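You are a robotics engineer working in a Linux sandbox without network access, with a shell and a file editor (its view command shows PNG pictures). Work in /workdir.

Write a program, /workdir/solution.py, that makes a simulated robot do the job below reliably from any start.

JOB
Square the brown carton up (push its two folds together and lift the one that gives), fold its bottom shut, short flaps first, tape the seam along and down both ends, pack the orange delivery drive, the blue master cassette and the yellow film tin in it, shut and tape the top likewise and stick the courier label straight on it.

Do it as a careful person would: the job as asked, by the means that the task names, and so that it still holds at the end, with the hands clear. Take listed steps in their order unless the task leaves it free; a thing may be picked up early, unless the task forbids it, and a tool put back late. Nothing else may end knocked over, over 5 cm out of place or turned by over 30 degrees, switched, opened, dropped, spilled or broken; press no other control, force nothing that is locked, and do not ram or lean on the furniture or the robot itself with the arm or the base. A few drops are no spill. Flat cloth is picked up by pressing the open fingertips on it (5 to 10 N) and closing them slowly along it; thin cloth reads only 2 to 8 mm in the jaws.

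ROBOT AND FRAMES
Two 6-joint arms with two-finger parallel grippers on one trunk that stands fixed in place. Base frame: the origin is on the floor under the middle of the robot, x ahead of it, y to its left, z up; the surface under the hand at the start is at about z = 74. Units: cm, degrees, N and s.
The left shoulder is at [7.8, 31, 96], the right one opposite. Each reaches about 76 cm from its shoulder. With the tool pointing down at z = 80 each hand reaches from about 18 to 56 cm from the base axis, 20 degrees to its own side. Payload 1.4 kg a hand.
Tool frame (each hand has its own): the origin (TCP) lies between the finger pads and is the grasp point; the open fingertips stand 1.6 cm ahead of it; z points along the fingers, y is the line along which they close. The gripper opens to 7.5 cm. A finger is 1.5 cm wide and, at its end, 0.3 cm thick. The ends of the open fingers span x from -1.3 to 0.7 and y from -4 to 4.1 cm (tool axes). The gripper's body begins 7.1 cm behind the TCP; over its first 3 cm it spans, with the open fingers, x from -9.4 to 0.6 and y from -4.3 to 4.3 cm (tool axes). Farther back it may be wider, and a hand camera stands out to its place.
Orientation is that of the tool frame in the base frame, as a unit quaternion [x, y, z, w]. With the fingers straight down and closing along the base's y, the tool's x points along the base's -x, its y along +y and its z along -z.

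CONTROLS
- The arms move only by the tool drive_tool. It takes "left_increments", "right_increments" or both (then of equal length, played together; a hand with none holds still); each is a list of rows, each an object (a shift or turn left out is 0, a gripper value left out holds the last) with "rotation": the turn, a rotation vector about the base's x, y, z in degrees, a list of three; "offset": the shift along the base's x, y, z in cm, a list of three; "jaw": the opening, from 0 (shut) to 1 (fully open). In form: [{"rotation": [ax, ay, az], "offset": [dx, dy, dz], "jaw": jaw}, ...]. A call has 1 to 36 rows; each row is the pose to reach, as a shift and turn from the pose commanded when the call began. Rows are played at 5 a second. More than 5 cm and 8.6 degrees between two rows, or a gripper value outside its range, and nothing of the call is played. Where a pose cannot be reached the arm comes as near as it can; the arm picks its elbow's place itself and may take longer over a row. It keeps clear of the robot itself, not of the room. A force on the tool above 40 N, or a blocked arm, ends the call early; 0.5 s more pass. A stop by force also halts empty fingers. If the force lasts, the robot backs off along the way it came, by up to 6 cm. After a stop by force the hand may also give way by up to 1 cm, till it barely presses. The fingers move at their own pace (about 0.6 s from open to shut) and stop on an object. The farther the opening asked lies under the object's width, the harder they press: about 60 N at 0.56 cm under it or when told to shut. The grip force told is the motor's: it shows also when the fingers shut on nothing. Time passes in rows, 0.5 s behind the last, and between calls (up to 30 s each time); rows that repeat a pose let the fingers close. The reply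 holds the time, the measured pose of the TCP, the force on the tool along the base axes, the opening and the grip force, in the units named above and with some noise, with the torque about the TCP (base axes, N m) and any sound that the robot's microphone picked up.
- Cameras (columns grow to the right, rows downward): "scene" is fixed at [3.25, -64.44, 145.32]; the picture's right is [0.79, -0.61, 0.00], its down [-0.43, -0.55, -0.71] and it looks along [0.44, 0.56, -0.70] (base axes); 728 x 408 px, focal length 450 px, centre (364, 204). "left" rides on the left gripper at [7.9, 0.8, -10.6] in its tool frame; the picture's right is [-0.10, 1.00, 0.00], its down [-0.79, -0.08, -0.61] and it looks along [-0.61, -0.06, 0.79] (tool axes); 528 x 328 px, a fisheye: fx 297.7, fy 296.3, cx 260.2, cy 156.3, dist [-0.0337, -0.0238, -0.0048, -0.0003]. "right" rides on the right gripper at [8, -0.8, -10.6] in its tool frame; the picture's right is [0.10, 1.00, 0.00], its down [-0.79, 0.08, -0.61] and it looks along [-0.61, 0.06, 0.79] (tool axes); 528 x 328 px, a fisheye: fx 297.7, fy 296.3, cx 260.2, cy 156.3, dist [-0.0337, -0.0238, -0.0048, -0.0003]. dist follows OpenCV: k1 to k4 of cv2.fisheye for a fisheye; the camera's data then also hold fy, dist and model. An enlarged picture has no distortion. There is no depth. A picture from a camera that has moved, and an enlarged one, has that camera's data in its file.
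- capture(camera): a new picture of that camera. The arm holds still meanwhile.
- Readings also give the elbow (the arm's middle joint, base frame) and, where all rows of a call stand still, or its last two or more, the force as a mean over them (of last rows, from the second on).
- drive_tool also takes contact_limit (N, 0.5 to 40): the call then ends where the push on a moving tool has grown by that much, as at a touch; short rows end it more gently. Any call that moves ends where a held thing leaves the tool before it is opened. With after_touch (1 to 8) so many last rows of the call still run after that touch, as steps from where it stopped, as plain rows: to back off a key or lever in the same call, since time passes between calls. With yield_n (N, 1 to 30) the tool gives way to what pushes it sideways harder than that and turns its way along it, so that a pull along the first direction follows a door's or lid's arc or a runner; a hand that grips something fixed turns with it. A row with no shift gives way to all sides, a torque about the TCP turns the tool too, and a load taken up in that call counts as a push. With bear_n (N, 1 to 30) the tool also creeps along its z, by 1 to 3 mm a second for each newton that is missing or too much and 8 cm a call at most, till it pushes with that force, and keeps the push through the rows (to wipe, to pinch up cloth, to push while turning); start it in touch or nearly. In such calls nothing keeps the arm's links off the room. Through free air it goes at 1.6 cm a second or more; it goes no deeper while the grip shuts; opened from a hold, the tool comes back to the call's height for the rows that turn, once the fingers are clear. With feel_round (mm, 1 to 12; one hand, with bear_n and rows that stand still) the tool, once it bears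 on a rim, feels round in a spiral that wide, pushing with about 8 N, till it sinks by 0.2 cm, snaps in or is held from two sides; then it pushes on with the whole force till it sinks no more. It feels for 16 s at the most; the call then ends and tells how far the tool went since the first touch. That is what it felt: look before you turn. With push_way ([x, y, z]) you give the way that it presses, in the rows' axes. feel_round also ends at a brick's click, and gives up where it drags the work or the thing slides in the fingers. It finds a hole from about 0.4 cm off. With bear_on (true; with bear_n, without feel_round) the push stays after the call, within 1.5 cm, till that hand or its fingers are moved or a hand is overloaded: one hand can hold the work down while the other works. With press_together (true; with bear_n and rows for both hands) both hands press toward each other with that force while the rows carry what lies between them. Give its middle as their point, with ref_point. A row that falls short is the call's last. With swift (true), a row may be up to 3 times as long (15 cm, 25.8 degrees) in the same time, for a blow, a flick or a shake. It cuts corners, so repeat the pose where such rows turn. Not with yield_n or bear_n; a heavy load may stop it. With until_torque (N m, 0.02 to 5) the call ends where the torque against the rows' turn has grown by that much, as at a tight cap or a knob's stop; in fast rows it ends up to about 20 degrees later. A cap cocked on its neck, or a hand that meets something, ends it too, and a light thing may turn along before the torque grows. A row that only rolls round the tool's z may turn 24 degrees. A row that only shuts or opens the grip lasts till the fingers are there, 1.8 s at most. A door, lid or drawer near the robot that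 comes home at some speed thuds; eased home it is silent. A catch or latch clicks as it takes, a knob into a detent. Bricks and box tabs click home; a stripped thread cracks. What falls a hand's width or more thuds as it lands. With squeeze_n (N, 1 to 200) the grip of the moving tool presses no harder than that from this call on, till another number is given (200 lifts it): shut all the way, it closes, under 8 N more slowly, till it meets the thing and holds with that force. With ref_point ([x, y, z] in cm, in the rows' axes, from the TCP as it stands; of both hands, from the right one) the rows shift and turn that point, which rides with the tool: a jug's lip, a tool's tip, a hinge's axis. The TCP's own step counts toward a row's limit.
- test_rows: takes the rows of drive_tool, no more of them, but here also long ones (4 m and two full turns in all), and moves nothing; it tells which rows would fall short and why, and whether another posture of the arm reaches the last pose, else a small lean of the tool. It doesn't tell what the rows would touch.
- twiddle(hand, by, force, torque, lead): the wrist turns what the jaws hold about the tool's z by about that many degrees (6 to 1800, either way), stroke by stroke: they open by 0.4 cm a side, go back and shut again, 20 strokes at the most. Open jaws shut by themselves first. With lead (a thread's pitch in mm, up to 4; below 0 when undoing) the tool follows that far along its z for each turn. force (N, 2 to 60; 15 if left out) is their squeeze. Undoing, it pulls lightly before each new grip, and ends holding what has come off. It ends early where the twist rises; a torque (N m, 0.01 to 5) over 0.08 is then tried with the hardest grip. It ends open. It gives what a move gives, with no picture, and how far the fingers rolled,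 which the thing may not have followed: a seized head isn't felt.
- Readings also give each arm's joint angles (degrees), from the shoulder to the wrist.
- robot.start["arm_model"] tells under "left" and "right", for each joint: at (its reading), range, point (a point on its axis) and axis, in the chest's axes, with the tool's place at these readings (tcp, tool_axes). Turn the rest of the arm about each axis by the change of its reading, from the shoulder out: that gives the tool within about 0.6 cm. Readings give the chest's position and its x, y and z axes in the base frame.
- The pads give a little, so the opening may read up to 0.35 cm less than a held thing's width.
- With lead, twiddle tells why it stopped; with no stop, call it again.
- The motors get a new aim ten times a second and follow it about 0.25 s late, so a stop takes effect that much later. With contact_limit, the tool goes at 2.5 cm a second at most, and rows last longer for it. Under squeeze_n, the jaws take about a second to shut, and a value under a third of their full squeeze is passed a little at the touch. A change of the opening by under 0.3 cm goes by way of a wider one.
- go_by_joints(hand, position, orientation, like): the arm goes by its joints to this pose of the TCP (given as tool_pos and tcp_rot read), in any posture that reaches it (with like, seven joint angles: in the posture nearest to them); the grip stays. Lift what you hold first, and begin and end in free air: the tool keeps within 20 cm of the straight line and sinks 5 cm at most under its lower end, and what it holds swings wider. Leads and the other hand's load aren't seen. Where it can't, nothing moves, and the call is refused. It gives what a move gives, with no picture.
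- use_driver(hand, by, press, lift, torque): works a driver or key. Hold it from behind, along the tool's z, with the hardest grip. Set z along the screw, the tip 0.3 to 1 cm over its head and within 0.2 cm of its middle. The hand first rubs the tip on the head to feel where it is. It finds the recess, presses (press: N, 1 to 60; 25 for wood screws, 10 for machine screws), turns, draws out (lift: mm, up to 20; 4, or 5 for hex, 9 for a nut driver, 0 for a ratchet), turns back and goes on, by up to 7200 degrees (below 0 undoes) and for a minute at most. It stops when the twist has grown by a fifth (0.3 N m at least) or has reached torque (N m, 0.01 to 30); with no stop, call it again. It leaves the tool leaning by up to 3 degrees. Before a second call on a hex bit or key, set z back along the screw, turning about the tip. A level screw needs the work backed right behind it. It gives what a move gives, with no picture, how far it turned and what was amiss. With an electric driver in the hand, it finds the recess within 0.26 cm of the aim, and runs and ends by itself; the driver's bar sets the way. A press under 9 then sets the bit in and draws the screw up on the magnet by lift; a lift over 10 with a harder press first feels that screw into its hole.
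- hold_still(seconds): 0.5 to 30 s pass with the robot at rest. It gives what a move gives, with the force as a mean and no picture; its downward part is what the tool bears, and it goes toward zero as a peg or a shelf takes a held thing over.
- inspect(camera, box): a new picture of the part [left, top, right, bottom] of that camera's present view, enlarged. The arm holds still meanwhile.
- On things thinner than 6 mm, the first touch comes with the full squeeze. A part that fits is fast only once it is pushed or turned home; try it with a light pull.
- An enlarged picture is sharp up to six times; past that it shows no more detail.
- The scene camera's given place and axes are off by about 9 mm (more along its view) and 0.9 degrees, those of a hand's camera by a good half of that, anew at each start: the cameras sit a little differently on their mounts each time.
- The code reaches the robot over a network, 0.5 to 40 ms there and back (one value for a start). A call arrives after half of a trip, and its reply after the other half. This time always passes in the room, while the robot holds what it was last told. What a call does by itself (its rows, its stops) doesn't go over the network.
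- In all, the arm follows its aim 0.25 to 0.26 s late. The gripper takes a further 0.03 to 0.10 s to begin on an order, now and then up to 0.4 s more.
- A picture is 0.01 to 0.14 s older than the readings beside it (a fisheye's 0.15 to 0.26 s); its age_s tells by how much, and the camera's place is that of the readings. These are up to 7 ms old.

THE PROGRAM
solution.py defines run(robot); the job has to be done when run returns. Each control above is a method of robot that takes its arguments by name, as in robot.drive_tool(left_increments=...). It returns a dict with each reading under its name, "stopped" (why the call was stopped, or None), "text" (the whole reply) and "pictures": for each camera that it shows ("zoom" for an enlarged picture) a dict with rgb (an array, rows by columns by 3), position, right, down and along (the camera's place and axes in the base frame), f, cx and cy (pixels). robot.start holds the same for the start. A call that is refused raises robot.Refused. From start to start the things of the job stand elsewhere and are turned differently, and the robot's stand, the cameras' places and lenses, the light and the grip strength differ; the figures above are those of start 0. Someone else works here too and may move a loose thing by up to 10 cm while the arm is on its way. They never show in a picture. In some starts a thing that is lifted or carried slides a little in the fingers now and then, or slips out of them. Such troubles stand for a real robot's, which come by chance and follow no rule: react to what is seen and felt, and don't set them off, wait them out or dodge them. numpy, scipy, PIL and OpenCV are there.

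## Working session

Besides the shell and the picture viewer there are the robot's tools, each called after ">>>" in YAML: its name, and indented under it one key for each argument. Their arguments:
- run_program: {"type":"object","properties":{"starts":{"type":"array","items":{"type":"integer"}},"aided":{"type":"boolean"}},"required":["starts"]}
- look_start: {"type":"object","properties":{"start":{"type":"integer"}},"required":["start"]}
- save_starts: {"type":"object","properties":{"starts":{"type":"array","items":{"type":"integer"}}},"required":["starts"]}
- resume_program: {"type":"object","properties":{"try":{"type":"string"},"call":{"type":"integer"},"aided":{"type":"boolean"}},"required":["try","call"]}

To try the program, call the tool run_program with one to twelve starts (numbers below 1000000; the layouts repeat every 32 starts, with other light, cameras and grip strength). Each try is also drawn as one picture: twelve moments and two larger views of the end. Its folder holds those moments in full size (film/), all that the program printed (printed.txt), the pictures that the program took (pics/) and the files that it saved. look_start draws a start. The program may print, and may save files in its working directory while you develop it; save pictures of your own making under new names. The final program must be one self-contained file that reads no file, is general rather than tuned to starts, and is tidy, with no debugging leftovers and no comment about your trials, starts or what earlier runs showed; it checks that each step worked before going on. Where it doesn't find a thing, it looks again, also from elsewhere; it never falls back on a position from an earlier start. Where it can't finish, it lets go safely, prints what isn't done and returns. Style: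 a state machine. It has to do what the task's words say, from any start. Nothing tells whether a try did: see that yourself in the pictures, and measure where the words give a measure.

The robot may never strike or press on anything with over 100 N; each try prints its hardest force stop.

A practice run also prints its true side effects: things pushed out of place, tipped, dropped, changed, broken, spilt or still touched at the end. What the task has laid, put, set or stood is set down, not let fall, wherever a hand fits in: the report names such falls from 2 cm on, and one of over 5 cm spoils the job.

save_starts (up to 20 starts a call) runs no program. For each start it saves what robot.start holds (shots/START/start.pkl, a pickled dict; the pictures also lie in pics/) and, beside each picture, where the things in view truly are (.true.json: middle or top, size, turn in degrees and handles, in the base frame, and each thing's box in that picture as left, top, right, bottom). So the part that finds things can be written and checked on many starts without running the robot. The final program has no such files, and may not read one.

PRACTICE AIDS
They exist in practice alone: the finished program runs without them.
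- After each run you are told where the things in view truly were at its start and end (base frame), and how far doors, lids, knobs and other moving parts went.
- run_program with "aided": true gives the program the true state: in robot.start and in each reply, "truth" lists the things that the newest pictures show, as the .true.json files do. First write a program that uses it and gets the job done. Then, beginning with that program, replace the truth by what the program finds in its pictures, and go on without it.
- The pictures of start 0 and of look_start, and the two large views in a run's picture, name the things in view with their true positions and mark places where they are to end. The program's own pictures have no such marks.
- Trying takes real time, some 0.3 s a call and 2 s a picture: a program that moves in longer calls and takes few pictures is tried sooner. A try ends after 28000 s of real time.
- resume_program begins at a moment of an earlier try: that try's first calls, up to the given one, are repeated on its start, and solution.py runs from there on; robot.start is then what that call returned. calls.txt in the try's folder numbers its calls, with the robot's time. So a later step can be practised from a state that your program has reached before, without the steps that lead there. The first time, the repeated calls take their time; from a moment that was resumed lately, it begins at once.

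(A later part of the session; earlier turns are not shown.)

```bash
cd /workdir && cat src/f_job.py
```

```text
# ---------------------------------------------------------------- the job

def within(frame, *steps):
    """Steps that are given in a frame, in the base frame."""
    return [{hand: frame @ pose for hand, pose in step.items()} for step in steps]


def mirrored(at, pitch, tilt, force=NOTHING):
    """A step with the left fingertips at `at`, and the right hand as the left one's mirror image."""
    return {hand: finger(hand, vec(1, side, 1) * at, pitch, tilt, vec(1, side, 1) * force) for hand, side in SIDE.items()}


def rolling(x, z, lean, force=NOTHING):
    """The step, in the lid's frame, that has the gun's roller at x and z on the seam and its handle leaning back."""
    c, s, _ = spoke(lean)
    axes = np.array([(s, 0, -c), (c, 0, s), (0, -1, 0)]).T @ Gun.TAPING_HOLD.R
    return {"right": placing(Gun.TAPING_HOLD.inv() @ Gun.ROLLER, (x, 0, z), axes, force)}


class Job:
    """The state machine. Each state does one step, checks it, and returns the state to go on with."""

    def __init__(self, robot):
        self.arms = Arms(robot)
        self.carton, self.gun = Carton(), Gun()
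        self.feeder = Thing("label feeder", "dark", [slab((-2.6, 9.2), (-6, 6), (0, 7.4)), slab((-5, 5), (-2.8, 2.8), (7.4, 7.6))])
        self.items = [Item("delivery drive", "orange", (9.5, 5.5, 2.0), 3.6), Item("film tin", "yellow", (5.6, 5.6, 2.1), -5.6),
                      Item("master cassette", "blue", (7.5, 5.2, 1.7), 0.5, layer=2.1)]
        self.pilot = Pilot(self.arms, [self.carton, self.gun, self.feeder, *self.items])
        self.eyes = Eyes(self.arms, self.pilot)
        self.unpacked = list(self.items)
        self.gun_home = self.flat_place = self.tape_place = self.pack_place = None
        self.trim = NOTHING

    # ---- looking round and making room

    def survey(self):
        self.eyes.survey(self.carton, self.gun, self.feeder, self.items)
        self.gun_home = self.gun.frame
        return self.plan

    def plan(self):
        """Pick the places where the carton is squared up, taped and packed."""
        front, pilot = self.eyes.front, self.pilot
        fixed = Solids(self.feeder.parts() + self.gun.parts())
        swept = Solids(self.feeder.parts() + self.gun.parts() + self.gun.parts([*self.gun.values[:2], 60]))

        def spots(x, y, radius):
            grid = [vec(x + dx, y + dy, TABLE + 3) for dx in (0, 2, -2) for dy in range(-10, 15, 2)]
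            return sorted(grid, key=lambda p: 2 * abs(p[0] - x) + abs(p[1] - y) + 9 * max(0, radius - swept.distance(p)))[:9]

        def taping(spot, yaw):
            keys = [rolling(11.6, 0, 5, -4 * X), rolling(14, -4.6, 5), rolling(-11.6, -5.5, 56, 4 * X), rolling(-16, -4, 33)]
            return [step for height in (16.4, 10.1) for step in within(level(*spot[:2], yaw, height), *keys)]

        def packing(spot, yaw):
            return [step for item in self.items for step in self.lowering(item, level(*spot[:2], yaw))]

        def squaring(x, y, yaw):
            frame = level(x, y, yaw)
            return sum(self.popping(frame), []) + sum(self.clasping(frame), [])

        choice, _ = pilot.choose(taping, spot=spots(max(42, front + 13), -3, 14.5), yaw=(-33, -38, -43))
        self.tape_place = level(*choice["spot"][:2], choice["yaw"])
        choice, _ = pilot.choose(packing, spot=spots(max(38, front + 11), 1, 13), yaw=(65, 55, 45))
        self.pack_place = level(*choice["spot"][:2], choice["yaw"])
        x, y = self.tape_place.p[:2]
        choice, _ = pilot.choose(squaring, fixed, x=x + vec(0, -2, 2, -4), y=y + vec(2, 4, 0, 6, 8, -2, 10, 12, -4, -6), yaw=(0,))
        self.flat_place = level(**choice)
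        return self.clear

    def clear(self):
        """Slide the things to pack out of the carton's way, to where the left hand reaches them well."""
        needed = [self.flat_place @ slab((-12, 12), (-24, 11), (0, 9)), self.flat_place @ slab((-2, 10), (10, 23), (0, 9)),
                  self.tape_place @ drum(0, 0, 14.5, (0, 9)), self.pack_place @ drum(0, 0, 13, (0, 9))]
        for item in sorted(self.items, key=lambda item: self.pilot.reach("left", item.frame.p)):
            self.make_handy(item, needed)
        return self.lay_out

    def make_handy(self, item, needed):
        neighbours = Solids(self.feeder.parts() + [other.parts()[0] for other in self.unpacked if other is not item])
        needed = Solids(needed)

        def faults(points, spare):
            points = points + Z
            return np.maximum([item.radius + spare - needed.distance(points),
                               item.radius + spare + 1 - neighbours.distance(points),
                               item.radius + spare - 2 - self.eyes.bare_table(points),
                               self.pilot.reach("left", points) - 46 + spare,
                               29 + spare - points[..., 0]], 0).sum(0)

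        for _ in range(4):
            if faults(item.frame.p, 0.0) == 0:
                return
            self.eyes.locate(item, ["left"])
            begin = item.frame.p
            grid = slab(range(22, 75), range(-20, 48), [TABLE])
            goal = grid[np.argmin(30 * faults(grid, 1.5) + np.linalg.norm(grid - begin, axis=1) - 1.05 * grid[:, 1])]
            if np.linalg.norm(goal - begin) < 2.0:
                return
            self.drag(item, self.slide_way(item, goal, grid[::2]))
            self.eyes.locate(item, ["left"])
        raise Trouble(f"the {item.name} could not be slid within reach")

    def slide_way(self, item, goal, turns):
        """A way over the table with one turn, clear of the feeder and, as far as can be, of the other things."""
        begin, shares = item.frame.p, np.linspace(0, 1, 12)[:, None, None]
        hard, soft = Solids(self.feeder.parts()), self.pilot.solids(item)
        costs = 0
        for end in (begin, goal):
            points = end + shares * (turns - end) + 0.5 * Z
            short = [weight * np.maximum(item.radius + 1 - room, 0) ** 2 for weight, room in
                     ((3, hard.distance(points)), (1, soft.distance(points)), (1, self.eyes.bare_table(points) + 2),
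                      (1, points[..., 0] - 30 + item.radius))]
            costs = costs + np.linalg.norm(turns - end, axis=1) * (1 + np.sum(short, 0).mean(0))
        return [begin, turns[np.argmin(costs)], goal]

    def drag(self, item, way):
        """Draw a thing over the table with a fingertip on its middle, or, from far off, between the fingers."""
        arms, pilot = self.arms, self.pilot
        points = np.vstack([np.linspace(a, b, 8)[:-1] for a, b in zip(way, way[1:])] + way[-1:])
        hand = "right" if pilot.reach("left", way[0]) > max(pilot.reach("right", way[0]), 62) else "left"
        pinch = pilot.reach(hand, way[0]) > 63
        if pinch or hand == "right":
            points = points[:np.argmax(pilot.reach("left", points) < 58) + 1]

        def pressing(pitch, roll, yaw):
            def at(point, force=NOTHING):
                lean = np.interp(pilot.reach(hand, point), (25, 45, 56, 62), (8, 22, 25, 35)) + pitch
                return {hand: finger(hand, point + (item.height + 0.3) * Z, lean, 0, force, pilot.outward(hand, point) + yaw, roll)}
            pulls = [at(b, -4 * Z + 1.5 * unit(b - a + 1e-6)) for a, b in zip(points, points[1:])]
            return [at(points[0] + 3 * Z), at(points[0]), at(points[0], -4 * Z), *pulls, at(points[-1]), at(points[-1] + 4 * Z)]

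        def pinching(pitch, share):
            outward = pilot.outward(hand, points[0])
            yaw = outward + share * wrap(item.values[2] - outward, 180) * (not item.round)
            grip = 1.6 * Z + (3.8 - item.length / 2) * spoke(yaw)
            return [{hand: finger(hand, point + grip, pitch, yaw=yaw)}
                    for point in (points[0] + 4 * Z, points[0] + Z, *points, points[-1] + 5 * Z)]

        steps = (pilot.steps(pinching, pilot.solids(item), pitch=(42, 46, 50, 53), share=(1.0, 0.7)) if pinch else
                 pilot.steps(pressing, pilot.solids(item), pitch=(0, -8, 5), roll=(0, -25, 25), yaw=(0, 20, -20)))
        pilot.park(OTHER[hand])
        pilot.go(steps[0], {hand: OPENING * pinch})
        arms.move(*steps[1:3], speed=5)
        if pinch:
            arms.move(jaws={hand: 0})
        arms.move(*steps[3:-1], speed=5 if pinch else 9)
        if pinch:
            arms.move(jaws={hand: OPENING})
        arms.move(steps[-1])
        item.values[:2] = points[-1, :2]

    def lay_out(self):
        """Slide the flat carton to where both its folds are free."""
        carton = self.carton
        for _ in range(4):
            self.eyes.locate(carton)
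            begin = carton.frame @ Pose(R=turn(Z, -90))
            if (begin.gap(self.flat_place) < (1.8, 7)).all():
                return self.square_up

            def on(frame, height, force=NOTHING):
                return within(frame @ Pose(-6.5 * Y), mirrored(vec(0, 11, height), 25, 10, force))[0]

            way = [on(begin.toward(self.flat_place, share), 1.0, -5 * Z) for share in np.linspace(0, 1, 5)]
            for before, step in zip(way, way[1:]):
                for hand, pose in step.items():
                    pose.force += 2.0 * unit(pose @ TIP - before[hand] @ TIP)
            self.pilot.go(on(begin, 4), dict.fromkeys(HANDS, 0))
            self.arms.move(on(begin, 1.0), *way, on(self.flat_place, 1.0), on(self.flat_place, 5), speed=8)
            carton.values[:3] = *self.flat_place.p[:2], heading(self.flat_place.R[:, 1])
        raise Trouble("the flat carton did not slide to its place")

    # ---- squaring the carton up

    @staticmethod
    def popping(frame):
        """Steps that close in on the flat carton's folds, lift the right one, push them together and let go."""
        def step(angle, span, push, tilt):
            along = turn(X, -angle) @ -Y
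            return {"left": finger("left", (0, 0.5, 0.1), 10, tilt, vec(0, -min(0.7 * push, 4), -3)),
                    "right": finger("right", span * along + 0.1 * Z, 10, 18 - 0.75 * angle, -push * along - 2 * Z * (angle == 0))}

        def beside(height, press):
            return {"left": finger("left", (0, 2, height), 10, 30, -press * Z),
                    "right": finger("right", (0, -35.2, height), 10, 18, -press * Z)}

        away = {"left": finger("left", (0, 4, 5), 10, 50), "right": finger("right", (0, -27, 17), 10, 0)}
        phases = ([beside(4, 0), beside(0.1, 0), beside(0.1, 1.5)], [step(0, 33.6, 1, 30), step(0, 33.6, 8, 30)],
                  [step(5, 33.6, 8, 33)], [step(angle, 33.6, 6, 30 + 0.65 * angle) for angle in (15, 25, 33)],
                  [step(34, 28, 4, 54), step(37, 20, 4, 54)], [step(35, 27, 0, 54), away])
        return [within(frame @ Pose(10 * Y), *phase) for phase in phases]

    def square_up(self):
        carton, arms = self.carton, self.arms
        lower, close, prise, lift, push, leave = self.popping(carton.frame @ Pose(R=turn(Z, -90)))
        self.pilot.go(lower[0], dict.fromkeys(HANDS, 0))
        arms.move(*lower[1:], speed=6)
        arms.move(*close, *prise, speed=3)
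        arms.move(*lift, speed=6)
        arms.move(*push, speed=5)
        arms.move(*leave, speed=8)
        carton.values[3] = 48
        self.eyes.locate(carton)
        if carton.values[3] < 25:
            raise Trouble("the carton stayed flat")
        return self.stand_up

    @staticmethod
    def clasping(frame, corner=48.0):
        """Steps that push the lying, slanted carton square by its short bottom flaps and clasp it there."""
        def step(angle, gap=0.0, push=0.0, tilt=-3):
            c, s, _ = spoke(angle)
            up, out = vec(0, -c, s), vec(0, s, c)
            left = vec(-7.4, 10, 0.35) + 5.0 * up + (0.55 + gap) * out
            edge = vec(-7.8, -10, 0.35) + 12.7 * up - 0.35 * out
            right = edge - (0, gap + (1.1 if tilt < 20 else 0.2), 2.6)
            along = unit(left - (edge if tilt < 20 else right))
            return {"left": finger("left", left, 30, 35 + 0.62 * (angle - 48), -push * along),
                    "right": finger("right", right, 30, tilt, push * along)}

        return [within(frame, step(corner, 3.5)),
                within(frame, step(corner), *(step(angle, 0, 3.5) for angle in np.linspace(corner, 98, 5)), step(96, 0, 3.5, 65))]

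    def stand_up(self):
        """Lift the carton by its short bottom flaps, so that it swings bottom up, and crease them to hold it square."""
        carton, arms = self.carton, self.arms
        frame = carton.frame @ Pose(R=turn(Z, -90))
        near, clasp = self.clasping(frame, carton.values[3])
        self.pilot.go(near[0], dict.fromkeys(HANDS, 0))
        arms.move(*clasp, speed=4)
        begin = Pose((arms.tip("left") + arms.tip("right")) / 2, frame.R)
        first = begin.inv() @ arms.tip("left")
        last = np.linalg.norm(first) * unit(vec(-2.2, 10, 0))
        end = level(*self.tape_place.p[:2], 0, 21.2)

        def holding(left, pitch, tilt=65, push=3.5, press=0.0):
            return {hand: finger(hand, side * left, pitch, tilt, -side * push * unit(left) - press * Z) for hand, side in SIDE.items()}

        high = end.shifted(vec(-3.5, 0, 1.8))
        lift = [within(begin.toward(high, share), holding(np.linalg.norm(first) * unit(first + (last - first) * share ** 2),
                                                          30 - 15 * share))[0] for share in (0, 0.3, 0.6, 0.85, 1)]
        arms.move(*lift, speed=6, dwell=3)
        crease = [within(end.shifted(offset), holding(last, 15))[0] for offset in (-1.5 * X, -2 * Z)]
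        for angle in (20, 40, 60, 80):
            c, s, _ = spoke(angle)
            crease += within(end.shifted((3.5 * c + 0.5 * s - 5.5) * Z), holding(last - 3.5 * s * Y, 15, 65 - 0.4 * angle, 5 * c, 4 * s))
        arms.move(*crease, speed=4)
        arms.move(*within(end, holding(last + 5 * Y, 15, 30, 0)), speed=6)
        carton.lying, carton.upper, carton.values = False, (25, 0), vec(*end.p[:2], 97, 100)
        self.eyes.locate(carton)
        return self.short_flaps

    # ---- flaps

    def facing(self, yaw, height=0.0):
        """The standing carton's frame, by whichever end heads nearer to `yaw`."""
        x, y, own = self.carton.values[:3]
        return level(x, y, yaw + wrap(own - yaw, 180), height)

    def short_flaps(self):
        """Bend the short flaps far in, one while the other keeps the carton square, so that they spring back level."""
        carton, arms = self.carton, self.arms
        frame = self.facing(90, carton.waist + carton.SHORT_HINGE) @ Pose(R=turn(Z, -90))
        rest = carton.upper[0]

        def on(hand, angle, push=0.0, gap=0.0):
            c, s, _ = spoke(angle)
            normal = vec(0, c, s)
            at = vec(-1.5, 10.17 - 5.6 * s, 5.6 * c) + (0.4 + gap) * normal
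            return {hand: frame @ mirrored(at, 18, np.interp(angle, (25, 90, 155), (40, 18, 7)), -push * normal)[hand]}

        def both(*values):
            return {**on("left", *values), **on("right", *values)}

        self.pilot.go(both(rest, 0, 3), dict.fromkeys(HANDS, 0))
        arms.move(both(rest), *(both(angle, min(0.25 * (angle - rest), 5.5)) for angle in np.linspace(rest, 120, 8)[1:]), speed=6)
        for hand in HANDS:
            arms.move(on(hand, 138, 5.5), on(hand, 156, 6), speed=5)
            arms.move(on(hand, 138, 4), on(hand, 120, 2.5), speed=6)
        arms.move(both(95), both(75), both(75, 0, 9), speed=10)
        carton.upper, carton.values[3] = (88, 0), 90
        self.eyes.locate(carton)
        return self.long_flaps

    def swing(self, place, tolerance=(2.0, 6.0)):
        """Pinch a long flap and slide the standing carton round to a place."""
        carton, arms = self.carton, self.arms
        for _ in range(4):
            begin = self.facing(heading(place.R[:, 0]))
            if (begin.gap(place) < tolerance).all():
                return
            least = wrap(heading(place.R[:, 0]) - heading(begin.R[:, 0]))

            def plan(hand, side, back, lean, angle):
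                hold = Pose((0, side * 6.67, carton.lid + 4.9), turn(Z, back) @ turn(Y, -lean) @ DOWN)
                way = [Pose(begin.toward(place, share).p, turn(Z, share * angle) @ begin.R) @ hold for share in np.linspace(0, 1, 7)]
                return [{hand: pose} for pose in (way[0].shifted(4.5 * Z), *way, way[-1].shifted(4.5 * Z))]

            steps = self.pilot.steps(plan, self.pilot.solids(carton), hand=("right", "left"), side=(1, -1), back=(0, 180),
                                     lean=(0, 15, -15, 30, -30), angle=(least, least - math.copysign(180, least)))
            (hand,) = steps[0]
            self.pilot.park(OTHER[hand])
            self.pilot.go(steps[0], {hand: 4.5})
            arms.move(steps[1], speed=6)
            arms.move(jaws={hand: 0})
            arms.move(*steps[2:-1], spin=30, speed=10)
            arms.move(jaws={hand: 3.5})
            arms.move(steps[-1], speed=8)
            carton.values[:3] = *place.p[:2], heading(place.R[:, 0])
            self.eyes.locate(carton)
        raise Trouble("the carton did not slide to its place")

    def long_flaps(self):
        """Fold both long flaps down and leave the left hand's open fingers across the seam."""
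        carton, arms = self.carton, self.arms
        self.swing(self.tape_place)
        lid = self.facing(0, carton.lid)

        def plan(hand, pitch, tilt, x):
            def on(angle, gap=0.0):
                c, s, _ = spoke(angle)
                normal = vec(0, c, s)
                at = vec(x, 6.67 - 5.4 * s, 5.4 * c - 0.18) + (0.4 + gap) * normal
                return {hand: mirrored(at, pitch, tilt - angle * 20 / 90, -min(0.3 * angle, 7.5) * normal)[hand]}
            return within(lid, on(0, 2.5), *(on(angle) for angle in (0, 10, 25, 40, 55, 70, 80, 90)))

        steps = self.pilot.pair(plan, self.pilot.solids(carton), pitch=(15, 25, 35, 45, 55), tilt=(48,), x=(0, -2, -4))
        self.pilot.go(steps[0], dict.fromkeys(HANDS, 0))
        arms.move(*steps[1:], speed=4)
        if any((lid.inv() @ arms.tip(hand))[2] > 1.8 for hand in HANDS):
            raise Trouble("the long flaps did not go down")
        carton.upper = (90, 90)

        def spread(y, z, press=0.0):
            return {"left": finger("left", (-5, y, z), 25, 0, -press * Z)}

        keep = finger("right", lid.inv() @ arms.tip("right"), 10, 52, -8.5 * Z)
        arms.move(*within(lid, {"left": finger("left", (0, 4.3, 7.5), 20, 28), "right": keep}))
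        arms.move(*within(lid, spread(1.8, 6.5)), jaws={"left": 3.6})
        arms.move(*within(lid, spread(1.5, 4), spread(0.4, 2.5, 5), spread(0, 0.5, 8), spread(0, 0.5, 22)), speed=4)
        arms.move(*within(lid, {"right": finger("right", (0, -10, 6), 10, 52)}))
        return self.take_gun

    # ---- taping

    def slide_gun(self, goal):
        """Slide the gun round over the table by its handle."""
        gun, arms = self.gun, self.arms
        way = [gun.frame.toward(goal, share) @ Gun.SLIDING_HOLD for share in np.linspace(0, 1, 6)]
        self.grasp_gun(way[0])
        arms.move(*({"right": Pose(pose.p, pose.R, 3 * Z, Gun.SLIDING_HOLD.inv() @ Gun.MIDDLE)} for pose in way), {"right": way[-1]})
        arms.move(jaws={"right": 5})
        arms.move({"right": way[-1].shifted(7 * Z)})
        gun.values[:] = *goal.p[:2], heading(goal.R[:, 0])
        self.eyes.locate(gun, ["right"])

    def grasp_gun(self, hold):
        self.pilot.go({"right": hold.shifted(7 * Z)}, {"right": 5})
        self.arms.move({"right": hold}, speed=8)
        self.arms.move(jaws={"right": 0})
        if not 1.7 < self.arms.width("right") < 2.7:
            raise Trouble("the tape gun's handle is not in the fingers")

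    def take_gun(self):
        """Take the gun with the camera on the roller's side, turning it on the table first if the wrist needs that."""
        gun, arms, pilot = self.gun, self.arms, self.pilot
        self.eyes.locate(gun, ["right"])

        def plan(yaw, nearer):
            hold = level(gun.values[0] - nearer, gun.values[1], yaw) @ Gun.TAPING_HOLD
            return [{"right": hold}, {"right": hold.shifted(7 * Z)}]

        if pilot.choose(plan, yaw=[gun.values[2]], nearer=[0])[1] < 0:
            choice, _ = pilot.choose(plan, yaw=range(30, 75, 10), nearer=(0, 2, 4, 6, 8))
            self.slide_gun(level(gun.values[0] - choice["nearer"], gun.values[1], choice["yaw"]))
        hold = gun.frame @ Gun.TAPING_HOLD
        self.grasp_gun(hold)
        to_tool = Gun.TAPING_HOLD.inv()
        arms.load["right"] = (Gun.WEIGHT, to_tool @ Gun.MIDDLE)
        pilot.things.remove(gun)
        pilot.cargo["right"] = np.column_stack([to_tool @ [(0, 0, 2.9), Gun.ROLLER, (-17.5, -2.5, 2.9)], (6.0, 3.0, 2.0)])
        arms.move({"right": hold.shifted(Z)}, {"right": hold.shifted(9 * Z)}, speed=8)
        return self.tape

    def roll(self, lid, x, z, lean, push=NOTHING, limit=1.5):
        """Take the roller to a place on the seam, trimming the force on the axes that it is free to move along."""
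        arms, free = self.arms, push == 0
        (step,) = within(lid, rolling(x, z, lean, push + self.trim * free))
        arms.move(step, speed=5, spin=25)
        point = step["right"].point
        where = lid.inv() @ (arms.pose("right") @ point)
        give = arms.model["right"].give(arms.joints("right"), point) @ lid.R
        compliance = np.radians(give.T @ (give * ArmModel.STIFFNESS[:, None]))
        self.trim = np.clip((self.trim + np.linalg.solve(compliance, ((x, 0, z) - where) * free)) * free, -limit, limit)
        return where

    def tape(self):
        """Roll tape up the far end, along the seam and down the near end, and tip the gun to cut it."""
        carton, arms, pilot = self.carton, self.arms, self.pilot
        lid, end = self.facing(0, carton.lid), 11.6
        self.trim = NOTHING
        pilot.go(within(lid, rolling(end + 2.9, -4.6, 5))[0])
        for x, z, push in ((end + 1.9, -4.6, 0), (end + 1.9, -4.6, 0), (end, -4.6, 1), (end, -4.6, 3.5), (end, -3.2, 3.5),
                           (end, -1.8, 3.5), (end, -0.4, 3.5), (end, 0.2, 1.2)):
            self.roll(lid, x, z, 5, -push * X, 3.0)
        self.roll(lid, end - 1.2, 1.8, 7)
        self.roll(lid, 9.5, 1.4, 8, -3 * Z)
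        for x in (9, 7, 5):
            self.roll(lid, x, 1.4, 10, -7 * Z)

        def aside(yaw, pitch):
            return within(lid, {"left": finger("left", (0, 17, 7), pitch, 0, yaw=yaw)})

        arms.move(*within(lid, *({"left": finger("left", at, 25)} for at in ((-5, 0, 0.5), (-5, 2, 6)))), speed=8)
        arms.move(*pilot.steps(aside, pilot.solids(), yaw=(-30, -15, 0), pitch=(35, 45)))
        for x, lean in ((3, 14), (1, 18), (-1, 23), (-3, 28), (-5, 34), (-7, 42), (-9, 50)):
            self.roll(lid, x, 1.6, lean, -6.5 * Z)

        def steady(x, yaw, pitch, roll):
            return within(lid, *({"left": finger("left", (x, y, z), pitch, 0, -press * Z, yaw, roll)}
                                 for y, z, press in ((4, 5, 0), (2, 0.4, 0), (2, 0.4, 18))))

        guns = [step["right"] @ Gun.TAPING_HOLD.inv() for step in within(lid, rolling(-9, 1.3, 48), rolling(-end, -5, 30))]
        steadying = pilot.steps(steady, Solids([gun @ part for gun in guns for part in self.gun.own_parts]),
                                x=(1, 3, -1), yaw=(-40, -25, -10), pitch=(35, 45), roll=(0, 30, 60))
        arms.move(*steadying, speed=10, jaws={"left": 0})
        self.trim = NOTHING
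        for x, z, lean, push in ((-10, 1.8, 54, -Z), (-end - 1.4, 1.0, 56, NOTHING), (-end - 1.4, -1.0, 56, NOTHING),
                                 (-end - 0.5, -1.0, 56, 3.5 * X), (-end - 2.0, -1.0, 56, NOTHING), (-end - 2.0, -2.5, 56, NOTHING),
                                 (-end - 0.5, -2.5, 56, 2 * X), (-end - 0.5, -2.5, 56, 4 * X)):
            self.roll(lid, x, z, lean, push, 2.5)
        for z in (-3.5, -4.5, -5.5):
            self.roll(lid, -end - 0.5, z, 56, 4 * X, 2.5)
        for lean in (48, 42, 37, 32):
            self.roll(lid, -end - 0.5, -5.4, lean, 3 * X, 2.5)
            if "snap" in arms.heard[-1]:
                break
        arms.move(*within(lid, rolling(-end - 4.5, -4, 35)), speed=6)
        arms.move(*steadying[::-1], speed=10)
        return self.lay_gun_down

    def lay_gun_down(self):
        gun, arms, pilot = self.gun, self.arms, self.pilot
        hold = gun.frame @ Gun.TAPING_HOLD
        pilot.park("left")
        pilot.go({"right": hold.shifted(7 * Z)})
        arms.move({"right": hold}, speed=6)
        arms.load["right"], pilot.cargo["right"] = (0.0, NOTHING), np.empty((0, 4))
        arms.move({"right": hold})
        arms.move(jaws={"right": 5})
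        pilot.things.append(gun)
        arms.move({"right": hold.shifted(7 * Z)})
        self.eyes.locate(self.carton)
        return self.take_label if self.carton.floored else self.turn_over

    # ---- turning over and packing

    def turn_over(self):
        """Lift the carton by the long flaps that it stands on, so that it swings round, and set it on its bottom."""
        carton, arms = self.carton, self.arms
        frame = self.facing(0)

        def plan(pitch):
            def at(x, z, push=4.0, gap=0.0):
                return mirrored(vec(x, 7.1 + gap, z), pitch, 48, -push * Y)
            return within(frame, at(-2, 3.8, 0, 3.5), at(-2, 3.8, 0), at(-2, 3.8), at(-1, 7), at(0, 10.5), at(-2, 13), at(-2, 16),
                          at(0, 19), at(2, 19), at(2, 12.7), at(2, 12.7, 0), at(2, 13, 0, 3.5))

        steps = self.pilot.steps(plan, self.pilot.solids(carton), pitch=(15, 22, 30, 5))
        self.pilot.go(steps[0], dict.fromkeys(HANDS, 0))
        arms.move(*steps[1:], speed=5)
        carton.floored, carton.upper = True, (0, 0)
        self.eyes.locate(carton)
        return self.pack

    def lowering(self, item, frame):
        """Steps that take an item into the carton, the hand leaning to keep its camera over the flaps."""
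        back = 180 if item.place > 0 else 0
        x = math.copysign(max(abs(item.place), 2.5), item.place)
        return within(frame, *({"left": finger("left", (x, 0, z), -12 if item.layer else -17, yaw=back)}
                               for z in (19.5, 6 + item.layer, 1.1 + item.layer)))

    def pack(self):
        """Put the next item into the carton."""
        carton, arms, pilot, item = self.carton, self.arms, self.pilot, self.unpacked[0]
        self.swing(self.pack_place, (3.0, 10.0))
        pilot.park("right")
        self.eyes.locate(item, ["left"])
        self.make_handy(item, [carton.frame @ slab((-10.5, 10.5), (-7, 7), (0, 9))])
        frame = self.facing(heading(self.pack_place.R[:, 0]))
        over, low, down = self.lowering(item, frame)
        offset = max(2.5 - abs(item.place), 0)

        def plan(yaw, lean):
            return within(item.frame @ Pose(R=turn(Z, yaw)), *({"left": finger("left", (-offset, 0, z), -lean)} for z in (5, 0.45)))

        above, grasp = pilot.steps(plan, pilot.solids(item), None, OPENING, yaw=range(0, 360, 45 if item.round else 180),
                                   lean=np.arange(12 if item.layer else 17, -4, -2.5))
        pilot.go(above, {"left": OPENING})
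        arms.move(grasp, speed=6)
        arms.move(jaws={"left": 0}, squeeze_n=30)
        arms.move(above, speed=8)
        if abs(arms.width("left") - item.width) > 0.7:
            raise Trouble(f"the {item.name} is not in the fingers")
        pilot.things.remove(item)
        pilot.cargo["left"] = np.array([(x - offset, 0, 1.0, 2.5) for x in (3 - item.length / 2, item.length / 2 - 3)])
        pilot.go(over)
        arms.move(low, speed=10)
        arms.move(down, speed=4)
        arms.move(jaws={"left": item.width + 1.0}, squeeze_n=200)
        pilot.cargo["left"] = np.empty((0, 4))
        arms.move(low, over, speed=10)
        self.unpacked.remove(item)
        self.eyes.locate(carton)
        return self.pack if self.unpacked else self.short_flaps

    # ---- label, and tidying up

    def take_label(self):
        arms, pilot = self.arms, self.pilot
        self.eyes.locate(self.feeder, ["left"])

        def plan(pitch):
            return within(self.feeder.frame, *({"left": finger("left", (x, 0, z), pitch, roll=-90)}
                                               for x, z in ((-8, 8), (-3.8, 7.5), (-6.8, 8.5), (-12, 12))))

        before, edge, *away = pilot.steps(plan, pilot.solids(self.feeder), pitch=(65, 60, 70))
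        pilot.go(before, {"left": 3.4})
        arms.move(edge, speed=5)
        arms.move(jaws={"left": 0})
        arms.move(*away, speed=4)
        pilot.cargo["left"] = np.array([(0, 0, z, 4.0) for z in (4, 8)])
        return self.stick_label

    def stick_label(self):
        arms, pilot = self.arms, self.pilot
        lid = self.facing(0, self.carton.lid)

        def left(x, z, pitch=68):
            return {"left": lid @ finger("left", (x, 0, z), pitch, roll=-90)}

        def right(x, z, press=0.0):
            return {"right": lid @ finger("right", (x, 0, z), 35, 0, -press * Z, yaw=65)}

        pilot.go(left(-2, 7))
        arms.move(left(-2, 3.5), left(-3.1, 0.6), speed=3)
        pilot.cargo["left"] = np.empty((0, 4))
        pilot.go(right(4, 4), {"right": 0})
        arms.move(right(4, 0.3), right(4, 0.3, 8), speed=5)
        arms.move(left(-3.1, 1.0), jaws={"left": 1.1}, dwell=3)
        arms.move(left(-5.4, 1.5), left(-9, 1.5), left(-12, 4), speed=4)
        pilot.park("left")
        arms.move(right(4, 0.3), right(4, 3), right(-3, 3), right(-3, 0.3), right(-3, 0.3, 8), right(-3, 0.3), right(-3, 5), speed=8)
        self.eyes.locate(self.carton)
        return self.tidy

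    def tidy(self):
        """Slide the gun back to where it lay and take the hands away."""
        self.eyes.locate(self.gun, ["right"])
        if (self.gun.frame.gap(self.gun_home) > (2.5, 12)).any():
            self.slide_gun(self.gun_home)
        self.pilot.park()
        return None
```

```bash
cd /workdir && cat src/a_core.py src/b_things.py src/c_pilot.py
```

```text
import itertools
import math

import cv2
import numpy as np
from scipy.spatial import ConvexHull
from scipy.spatial.transform import Rotation

# ---------------------------------------------------------------- geometry

X, Y, Z = np.eye(3)
NOTHING = np.zeros(3)
DOWN = np.diag([-1.0, 1.0, -1.0])
TIP = np.array([-0.3, 0.0, 1.6])  # the end of the shut fingers, in the tool frame
SIDE = {"left": 1, "right": -1}
HANDS = tuple(SIDE)
OTHER = {"left": "right", "right": "left"}
TABLE = 74.0
OPENING = 7.5


class Trouble(Exception):
    """A step did not do what it was meant to do."""


def vec(*values):
    return np.array(values, float)


def unit(v):
    return np.asarray(v, float) / np.linalg.norm(v)


def spoke(degrees):
    """The level unit vector with that heading: cosine, sine, 0."""
    return vec(math.cos(math.radians(degrees)), math.sin(math.radians(degrees)), 0)


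def heading(v):
    return math.degrees(math.atan2(v[1], v[0]))


def wrap(degrees, period=360.0):
    return (degrees + period / 2) % period - period / 2


def from_rotvec(degrees):
    return cv2.Rodrigues(np.radians(np.asarray(degrees, float)))[0]


def to_rotvec(matrix):
    return Rotation.from_matrix(matrix).as_rotvec(degrees=True)


def turn(axis, degrees):
    return from_rotvec(axis * degrees)


class Pose:
    """A rigid frame: origin p and axes R (as columns). As a tool's pose it may carry a force that a tool point exerts."""

    def __init__(self, p=NOTHING, R=np.eye(3), force=NOTHING, point=NOTHING):
        self.p, self.R, self.force, self.point = np.array(p, float), np.array(R, float), np.array(force, float), point

    def __matmul__(self, other):
        if isinstance(other, Pose):
            return Pose(self.p + self.R @ other.p, self.R @ other.R, self.R @ other.force, other.point)
        return np.asarray(other, float) @ self.R.T + self.p

    def inv(self):
        return Pose(-self.R.T @ self.p, self.R.T)

    def shifted(self, offset):
        return Pose(self.p + offset, self.R)

    def toward(self, other, share):
        spin = from_rotvec(share * to_rotvec(other.R @ self.R.T))
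        return Pose(self.p + share * (other.p - self.p), spin @ self.R, self.force + share * (other.force - self.force),
                    other.point if other.force.any() else self.point)

    def gap(self, other):
        """Distance and angle to another pose."""
        return vec(np.linalg.norm(other.p - self.p), np.linalg.norm(to_rotvec(other.R @ self.R.T)))


def placing(point, at, axes, force=NOTHING):
    """The pose with these axes whose own `point` lies at `at` and exerts `force` there."""
    return Pose(np.asarray(at, float) - axes @ point, axes, force, point)


def level(x, y, yaw, height=0.0):
    """A frame on the table, or that high over it."""
    return Pose((x, y, TABLE + height), turn(Z, yaw))


def finger(hand, at, pitch=0.0, tilt=0.0, force=NOTHING, yaw=0.0, roll=0.0):
    """The pose with the fingertips at `at`: pitched to point ahead, and tilted out to the hand's own side."""
    axes = turn(Z, yaw) @ turn(Y, -pitch) @ turn(X, -SIDE[hand] * tilt) @ turn(Z, -SIDE[hand] * roll) @ DOWN
    return placing(TIP, at, axes, force)


# ---------------------------------------------------------------- arms

class ArmModel:
    """Kinematics of one arm in the base frame."""

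    USED = [0, 1, 3, 4, 5, 6]
    STIFFNESS = np.radians([8000.0, 8000.0, 8000.0, 1000.0, 1000.0, 1000.0])  # N cm per degree
    SHOULDER, UPPER, FORE, CUFF, WRIST = (2.0, 0.0, 4.09), 26.4, (24.5, 6.0), 7.4, (-4.39, 0.0, -16.62)

    def __init__(self, model, chest):
        self.at = np.array(model["at"], float)[self.USED]
        self.low, self.high = np.array(model["range"], float)[self.USED].T
        self.high[3] -= 6.0  # the wrist meets the forearm before its stop
        self.points = chest @ np.array(model["point"], float)[self.USED]
        self.axes = np.array([chest.R @ unit(model["axis"][k]) for k in self.USED])
        axes = Rotation.from_matrix(np.array(model["tool_axes"]).T).as_matrix()
        self.tool = chest @ Pose(model["tcp"], axes)
        self.bias = np.zeros(6)  # true joint angles less their readings

    def chain(self, joints):
        """Tool pose, and each joint's point and axis."""
        R, p = np.eye(3), np.zeros(3)
        points, axes = np.empty((6, 3)), np.empty((6, 3))
        for k, angle in enumerate(np.radians(joints - self.at)):
            points[k], axes[k] = R @ self.points[k] + p, R @ self.axes[k]
            R = R @ cv2.Rodrigues(self.axes[k] * angle)[0]
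            p = points[k] - R @ self.points[k]
        return Pose(p, R) @ self.tool, points, axes

    def posture(self, goal):
        """Joint angles for a pose in closed form, whatever the joints' ranges."""
        wrist, base = goal @ self.WRIST, self.points[0]
        swing = heading(wrist - base)
        plane = turn(Z, swing)
        x, _, z = (plane.T @ goal.R).T
        pitch = heading((z[0], -z[2]))
        level = turn(Y, pitch) @ -Z
        roll = heading((level @ x, np.cross(level, x) @ z))
        out, _, up = plane.T @ (wrist - base) - self.SHOULDER - self.CUFF * turn(Y, pitch) @ X
        upper, fore = self.UPPER, math.hypot(*self.FORE)
        bend = math.acos(np.clip((out ** 2 + up ** 2 - upper ** 2 - fore ** 2) / (2 * upper * fore), -1, 0.995))
        lift = heading((up, out)) - heading((upper + fore * math.cos(bend), fore * math.sin(bend)))
        elbow = math.degrees(bend) + heading(self.FORE)
        side, lean = np.sign(self.axes[0, 2]), math.degrees(math.asin(np.clip(z[1], -1, 1)))
        return vec(side * swing, lift, elbow, pitch - lift - elbow + 90, 90 - side * lean, side * roll)

    def solve(self, goal, margin=3.0):
        """Joint angles for a pose, place before turn, and the degrees (1 mm as one) that they miss it by."""
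        low, high = self.low + self.bias + margin, self.high + self.bias - margin
        joints = np.clip(self.posture(goal), low, high)
        for _ in range(30):
            pose, points, axes = self.chain(joints)
            spin = cv2.Rodrigues(goal.R @ pose.R.T)[0].ravel()
            error = np.concatenate([goal.p - pose.p, 3.0 * spin])
            J = np.vstack([np.cross(axes, pose.p - points).T, 3.0 * axes.T])
            push = J.T @ error
            for _ in range(2):
                step = np.degrees(np.linalg.solve(J.T @ J + (0.05 + error @ error) * np.eye(6), push))
                held = ((joints <= low) & (step < 0)) | ((joints >= high) & (step > 0))
                if not held.any():
                    break
                J[:, held], push[held] = 0.0, 0.0
            if np.abs(step).max() < 0.02:
                break
            joints = np.clip(joints + step * min(1.0, 25.0 / np.abs(step).max()), low, high)
        return joints, 10 * np.linalg.norm(error[:3]) + math.degrees(np.linalg.norm(spin))

    def room(self, joints):
        """Degrees left to the nearest joint limit."""
        return min((joints - self.bias - self.low).min(), (self.high + self.bias - joints).min())

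    def give(self, joints, point):
        """How far each joint gives way, in degrees for each newton on a tool point."""
        pose, points, axes = self.chain(joints)
        return np.cross(axes, pose @ point - points) / self.STIFFNESS[:, None]


class Arms:
    """Both arms. A step, {hand: Pose}, tells where the tools are to be; the orders allow for the soft joints."""

    def __init__(self, robot):
        self.robot, self.reading = robot, robot.start
        chest = Pose(robot.start["chest position"], np.array(robot.start["chest axes"]).T)
        self.model = {hand: ArmModel(robot.start["arm_model"][hand], chest) for hand in HANDS}
        self.load = {hand: (0.0, NOTHING) for hand in HANDS}  # weight carried, and where in the tool
        self.aim, self.sent, self.heard = {}, {}, []
        for hand in HANDS:
            self.take_as_read(hand)

    def take_as_read(self, hand):
        axes = Rotation.from_quat(self.reading[hand + "_tcp_rot"]).as_matrix()
        self.aim[hand], self.sent[hand] = self.pose(hand), Pose(self.reading[hand + "_tool_pos"], axes)

    def joints(self, hand):
        return np.array(self.reading[hand + "_joint angles"], float)[ArmModel.USED] + self.model[hand].bias

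    def pose(self, hand):
        return self.model[hand].chain(self.joints(hand))[0]

    def tip(self, hand):
        return self.pose(hand) @ TIP

    def width(self, hand):
        return self.reading[hand + "_width"]

    def strained(self, hand, joints, pose):
        """The joint angles to order so that the arm rests at `joints` with its load and the pose's force."""
        model, (weight, centre) = self.model[hand], self.load[hand]
        pushes = ((pose.force, pose.point), (weight * Z, centre))
        return joints + sum(model.give(joints, point) @ force for force, point in pushes if force.any())

    def order(self, hand, pose):
        model = self.model[hand]
        joints = self.strained(hand, model.solve(pose, 4.0)[0], pose)
        if model.room(joints) < 3.0:
            joints = model.solve(model.chain(joints)[0])[0]
        return model.chain(joints - model.bias)[0]

    def push(self, hand, point=TIP):
        """The force that a tool point exerts, from how far the joints have given way."""
        model, joints = self.model[hand], self.joints(hand)
        ordered = model.solve(self.sent[hand], -10.0)[0] + model.bias
        return np.linalg.lstsq(model.give(joints, point), ordered - self.strained(hand, joints, Pose()), rcond=None)[0]

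    def move(self, *steps, speed=15.0, spin=38.0, jaws=None, dwell=0, **options):
        """Go straight through the steps at cm/s and degrees/s; `jaws` gives openings in cm."""
        jaws = jaws or {}
        path = [{hand: self.aim[hand] for hand in HANDS if any(hand in step for step in (jaws, *steps))}]
        clock = [0.0]
        for step in steps or [{}]:
            pairs = [(path[-1][hand], pose) for hand, pose in step.items()]
            times = [max(*a.gap(b) / (speed, spin), np.linalg.norm(a.force - b.force) / (3 * speed)) for a, b in pairs]
            clock.append(clock[-1] + max(times + [1e-3]))
            path.append({**path[-1], **step})
        rows = [{hand: self.sent[hand] for hand in path[0]}]
        for moment in np.linspace(0, clock[-1], math.ceil(5 * clock[-1]) + 1)[1:]:
            leg, share = divmod(np.interp(moment, clock, np.arange(len(clock))) - 1e-9, 1)
            before, after, last = path[int(leg)], path[int(leg) + 1], rows[-1]
            row = {hand: self.order(hand, before[hand].toward(after[hand], share)) for hand in last}
            parts = int(np.max([last[hand].gap(row[hand]) / (4.9, 8.4) for hand in last])) + 1
            rows += [{hand: last[hand].toward(row[hand], (k + 1) / parts) for hand in last} for k in range(parts)]
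        rows = rows[1:] + rows[-1:] * dwell
        for chunk in np.array_split(rows, math.ceil(len(rows) / 36)):
            self.play(chunk, jaws, options)
        self.aim.update(path[-1])

    def play(self, rows, jaws, options):
        call = {}
        for hand in rows[0]:
            begin = self.sent[hand]
            jaw = {"jaw": float(jaws[hand] / OPENING)} if hand in jaws else {}
            call[hand + "_increments"] = [{"offset": (row[hand].p - begin.p).tolist(),
                                           "rotation": to_rotvec(row[hand].R @ begin.R.T).tolist(), **jaw} for row in rows]
        self.reading = self.robot.drive_tool(**call, **options)
        self.heard.append(str(self.reading.get("heard", "")))
        self.sent.update(rows[-1])
        if self.reading["stopped"] or "out of reach" in self.reading["text"]:
            for hand in rows[0]:
                self.take_as_read(hand)
            raise Trouble(self.reading["stopped"] or "a pose was out of reach")
# ---------------------------------------------------------------- things

CORNERS = np.array(list(itertools.product((-1.0, 1.0), repeat=3)))


def block(centre, *halves):
    """Corners of a block, from its centre and three half edges."""
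    return centre + CORNERS @ np.array(halves, float)


def slab(xs, ys, zs):
    return np.array(list(itertools.product(xs, ys, zs)), float)


def drum(x, y, radius, zs):
    return np.array([vec(x, y, z) + radius * spoke(angle) for z in zs for angle in range(0, 360, 15)])


class Thing:
    """A thing on the table, made of convex parts. Its values are x, y, yaw and whatever else shapes it."""

    def __init__(self, name, colour, parts):
        self.name, self.colour, self.own_parts, self.values = name, colour, parts, None

    @property
    def frame(self):
        return level(*self.values[:3])

    def parts(self, values=None):
        frame = level(*(self.values if values is None else values)[:3])
        return [frame @ part for part in self.own_parts]


class Item(Thing):
    """A thing to pack. It lies in the carton `place` cm from the middle and `layer` cm over the floor."""

    def __init__(self, name, colour, size, place, layer=0.0):
        self.length, self.width, self.height = size
        self.place, self.layer, self.round = place, layer, self.length == self.width
        self.radius = self.width / 2 if self.round else math.hypot(self.length, self.width) / 2
        body = drum(0, 0, self.radius, (0, self.height)) if self.round else block(self.height / 2 * Z, *np.diag(size) / 2)
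        super().__init__(name, colour, [body])


class Gun(Thing):
    """The tape gun, lying on its side: the origin is under the middle of the roll and the handle points along -x."""

    ROLLER, GRIP, MIDDLE, WEIGHT = vec(10.7, -5.85, 2.9), vec(-9.7, -2.55, 2.9), vec(-1.9, -0.85, 2.9), 4.7
    SLIDING_HOLD = Pose(GRIP, turn(Y, -30) @ DOWN)
    TAPING_HOLD = Pose(GRIP, turn(Y, -30) @ turn(Z, 180) @ DOWN)

    def __init__(self):
        super().__init__("tape gun", "gun", [drum(0, 0, 5.4, (0.5, 5.3)), slab((-18.75, -6.7), (-3.55, -1.55), (1.3, 4.5)),
                                             drum(*self.ROLLER[:2], 1.25, (0.4, 5.4))])


class Carton(Thing):
    """The carton. Its values are x, y, the heading of the long walls and the angle between neighbouring walls.

    `lying`, it rests on a long wall, whose middle x and y give. Standing, it rests on open flaps or (`floored`) on
    its shut bottom. `upper` holds the angles of the upper short and long flaps, from 0 (open) to 90 (shut).
    """

    LENGTH, WIDTH, CARD, FLAP, SHORT_HINGE, LONG_HINGE = 20.0, 13.0, 0.35, 6.65, 4.45, 4.8

    def __init__(self):
        super().__init__("carton", "card", [])
        self.lying, self.floored, self.upper = True, False, (0, 0)

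    @property
    def waist(self):
        """Height of the standing walls' middle over the table."""
        return self.LONG_HINGE + (0.3 if self.floored else self.FLAP)

    @property
    def lid(self):
        """Height of the shut long flaps over the table."""
        return self.waist + self.LONG_HINGE + self.CARD / 2

    def parts(self, values=None):
        x, y, yaw, corner = self.values if values is None else values
        across = spoke(180 - corner)
        short, long = across * self.WIDTH / 2, X * self.LENGTH / 2
        frame = (level(x, y, yaw, self.CARD) @ Pose(R=turn(X, 90)) @ Pose(short) if self.lying
                 else level(x, y, yaw, self.waist))
        walls = ((long, short, np.cross(across, Z), self.SHORT_HINGE), (short, long, Y, self.LONG_HINGE))
        plates = []
        for ((middle, half, normal, hinge), upper), side in itertools.product(zip(walls, self.upper), (1, -1)):
            out = side * normal
            centre = side * middle + out * self.CARD / 2
            plates.append(block(centre, half, out * self.CARD / 2, Z * hinge))
            for end, angle in ((Z, upper), (-Z, 90 * self.floored)):
                c, s, _ = spoke(angle)
                leaf = (c * end - s * out) * self.FLAP / 2
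                plates.append(block(centre + end * hinge + leaf, half - 0.3 * unit(half), leaf,
                                    (c * out + s * end) * self.CARD / 2))
        return list(frame @ np.array(plates))


class Solids:
    """Convex parts to keep away from."""

    def __init__(self, parts):
        planes = [np.unique(ConvexHull(part).equations.round(3), axis=0) for part in parts] or [[(0, 0, 0, 99.0)]]
        self.firsts = np.cumsum([0] + [len(some) for some in planes[:-1]])
        self.planes = np.vstack(planes)

    def distance(self, points):
        return np.maximum.reduceat(points @ self.planes[:, :3].T + self.planes[:, 3], self.firsts, axis=-1).min(-1)
# ---------------------------------------------------------------- finding poses and ways that keep clear

class Pilot:
    """Rates poses by the room that they leave, picks among plans, and takes the hands through free air."""

    AMPLE = 1.5
    ELBOW = 38.0  # with the elbow bent less than this, the force reading is wild
    # Balls that fill a hand, in the tool frame: x, y, z, radius, and the share of the opening that adds to y.
    HAND = np.array([(x, side * y, z, radius, side * share)
                     for x, y, z, radius, share in ((-0.3, 0.1, 1.1, 0.6, 0.5), (-1.0, 0.2, -1.2, 1.2, 0.5),
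                                                    (-2.0, 0.4, -4.2, 1.8, 0.5), (-8.3, 0.6, -7.0, 1.7, 0.5),
                                                    (-1.0, 2.8, -8.7, 1.8, 0), (-7.8, 2.8, -8.7, 1.8, 0))
                     for side in (1, -1)]
                    + [(-4.4, 0, -12.5, 3.5, 0), (3.5, 0, -12.2, 1.2, 0), (8.7, 0, -11.6, 2.5, 0)])
    FINGERS = 6  # so many of the balls are the fingers' ends

    def __init__(self, arms, things):
        self.arms, self.things = arms, things
        self.cargo = {hand: np.empty((0, 4)) for hand in HANDS}  # balls round what a hand carries

    def solids(self, *spared):
        return Solids([part for thing in self.things if thing not in spared and thing.values is not None
                       for part in thing.parts()])

    def balls(self, hand, joints, opening):
        """Centres and radii of balls round a hand, its cargo, wrist and forearm."""
        pose, points, axes = self.arms.model[hand].chain(joints)
        own = np.vstack([self.HAND[:, :4] + np.outer(self.HAND[:, 4], (0, opening, 0, 0)), self.cargo[hand]])
        elbow = points[2] + 6 * unit(np.cross(points[3] - points[2], axes[2]))
        centres = np.vstack([pose @ own[:, :3], points[4], np.linspace(points[3], elbow, 4)])
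        return centres, np.r_[own[:, 3], 6.0, 6.0, 4.0, 4.0, 5.0]

    def margin(self, step, avoid=None, touched=None, opening=0.0):
        """The least room in cm at a step, to joint limits (at five degrees a cm), the robot, the table and solids.

        Only the fingers may come near the `touched` solids.
        """
        rooms, shapes = [], []
        for hand, pose in step.items():
            model = self.arms.model[hand]
            joints = model.posture(pose)
            centres, radii = self.balls(hand, joints, opening)
            shapes.append((centres, radii))
            rooms.append((centres[:, 2] - radii)[self.FINGERS:len(self.HAND)].min() - TABLE + 1.0)
            if avoid:
                rooms.append((avoid.distance(centres) - radii).min())
            if touched:
                rooms.append((touched.distance(centres) - radii)[self.FINGERS:len(self.HAND)].min() + 1.0)
            ordered = self.arms.strained(hand, joints, pose)
            if pose.force.any():
                centres = self.balls(hand, ordered, opening)[0]
            trunk = np.linalg.norm(np.maximum(centres[:, ::2] - (14.2, 84.5), 0), axis=1)
            shoulder = np.linalg.norm(np.maximum(centres - model.points[0], (-99, -99, 4)) - 4 * Z, axis=1) - 5
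            rooms += [(np.minimum(trunk, shoulder) - radii).min() - 1.5,
                      min(model.room(joints) - 3, model.room(ordered) - 3, min(joints[2], ordered[2]) - self.ELBOW) / 5]
        if len(shapes) == 2:
            rooms.append(self.apart(*shapes))
        return min(rooms)

    @staticmethod
    def apart(first, second):
        distances = np.linalg.norm(first[0][:, None] - second[0], axis=-1)
        return (distances - 1.2 * (first[1][:, None] + second[1])).min()

    def choose(self, plan, avoid=None, touched=None, opening=0.0, **ranges):
        """The values, early in their ranges, with which plan(**values) gives steps with ample room; and that room."""
        best = (-math.inf, None, None)
        for ranks in sorted(itertools.product(*(range(len(values)) for values in ranges.values())), key=sum):
            cost, room = 0.08 * sum(ranks), self.AMPLE
            if room - cost <= best[0]:
                break
            choice = {name: values[rank] for (name, values), rank in zip(ranges.items(), ranks)}
            for step in plan(**choice):
                room = min(room, self.margin(step, avoid, touched, opening))
                if room - cost <= best[0]:
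                    break
            else:
                best = (room - cost, choice, room)
        return best[1:]

    def steps(self, plan, *rooms, **ranges):
        """The steps of the plan with the values that choose() picks."""
        return plan(**self.choose(plan, *rooms, **ranges)[0])

    def pair(self, plan, *rooms, **ranges):
        """Steps for both hands together, each with the values that suit it."""
        left, right = (self.steps(plan, *rooms, hand=[hand], **ranges) for hand in HANDS)
        return [{**a, **b} for a, b in zip(left, right)]

    def way(self, hand, goal, opening):
        """Poses from the present one to the goal that keep clear of the things and the other arm."""
        arms, model, other = self.arms, self.arms.model[hand], OTHER[hand]
        begin, avoid = arms.aim[hand].shifted(NOTHING), self.solids()
        beside = self.balls(other, arms.joints(other), arms.width(other))

        def room(pose):
            return min(self.margin({hand: pose}, avoid, opening=opening),
                       self.apart(self.balls(hand, model.posture(pose), opening), beside))

        def ladder(pose):
            rungs = np.array([model.solve(pose.shifted(3 * k * Z), 6.0 if k else 3.0)[0] for k in range(10)])
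            rungs[1:, 2] = np.maximum(rungs[1:, 2], self.ELBOW + 8)
            return rungs

        ends = [(pose.p, room(pose) - 0.3) for pose in (begin, goal)]
        ups, downs, rise = ladder(begin), ladder(goal), round((goal.p[2] - begin.p[2]) / 3)
        routes = []
        for up, down in {(0, 0), (1, 1), (3, 0), (0, 3), *((k + max(rise, 0), k + max(-rise, 0)) for k in (0, 1, 2, 4, 6))}:
            first, last = ups[:up + 1], downs[:down + 1][::-1]
            for shoulder, elbow in ((0, 0), (-15, 0), (-25, 22)):
                middle = (first[-1] + last[0]) / 2 + (0, shoulder, elbow, 0, 0, 0)
                routes.append(np.vstack([first, middle, last]))
        best = (math.inf, None)
        for knots in sorted(routes, key=lambda knots: np.abs(np.diff(knots, axis=0)).max(1).sum()):
            legs = np.abs(np.diff(knots, axis=0)).max(1)
            cost, poses = 0.01 * legs.sum(), []
            for joints in np.vstack([np.linspace(a, b, int(leg / 5) + 2)[1:] for a, b, leg in zip(knots, knots[1:], legs)]):
                if cost >= best[0]:
                    break
                poses.append(model.chain(joints)[0])
                wanted = min(2.0, *(least + 0.3 * np.linalg.norm(poses[-1].p - end) for end, least in ends))
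                cost += max(0.0, wanted - room(poses[-1])) ** 2
            if cost < best[0]:
                best = (cost, poses)
        return best[1][:-1] + [goal]

    def go(self, step, jaws=None, speed=22.0):
        """Take the hands to a step through free air, one after the other."""
        arms, jaws = self.arms, jaws or {}

        def crowding(hand):
            return -self.apart(self.balls(hand, arms.model[hand].posture(step[hand]), 0),
                               self.balls(OTHER[hand], arms.joints(OTHER[hand]), 0))

        for hand in sorted(step, key=crowding):
            if OTHER[hand] not in step and crowding(hand) > 0:
                self.park(OTHER[hand])
            jaw = {hand: jaws[hand]} if hand in jaws else {}
            if jaw or (arms.aim[hand].gap(step[hand]) > (0.1, 0.5)).any():
                way = self.way(hand, step[hand], max(arms.width(hand), jaws.get(hand, 0)))
                arms.move(*({hand: pose} for pose in way), speed=speed, spin=41, jaws=jaw)

    def park(self, *hands):
        self.go({hand: finger(hand, (34, 36 * SIDE[hand], 95), 15) for hand in hands or HANDS})

    def outward(self, hand, point):
        """The heading from a hand's shoulder to a point."""
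        return heading(point - self.arms.model[hand].points[0])

    def reach(self, hand, points):
        """The level distance from a hand's shoulder to points."""
        return np.linalg.norm((points - self.arms.model[hand].points[0])[..., :2], axis=-1)
```

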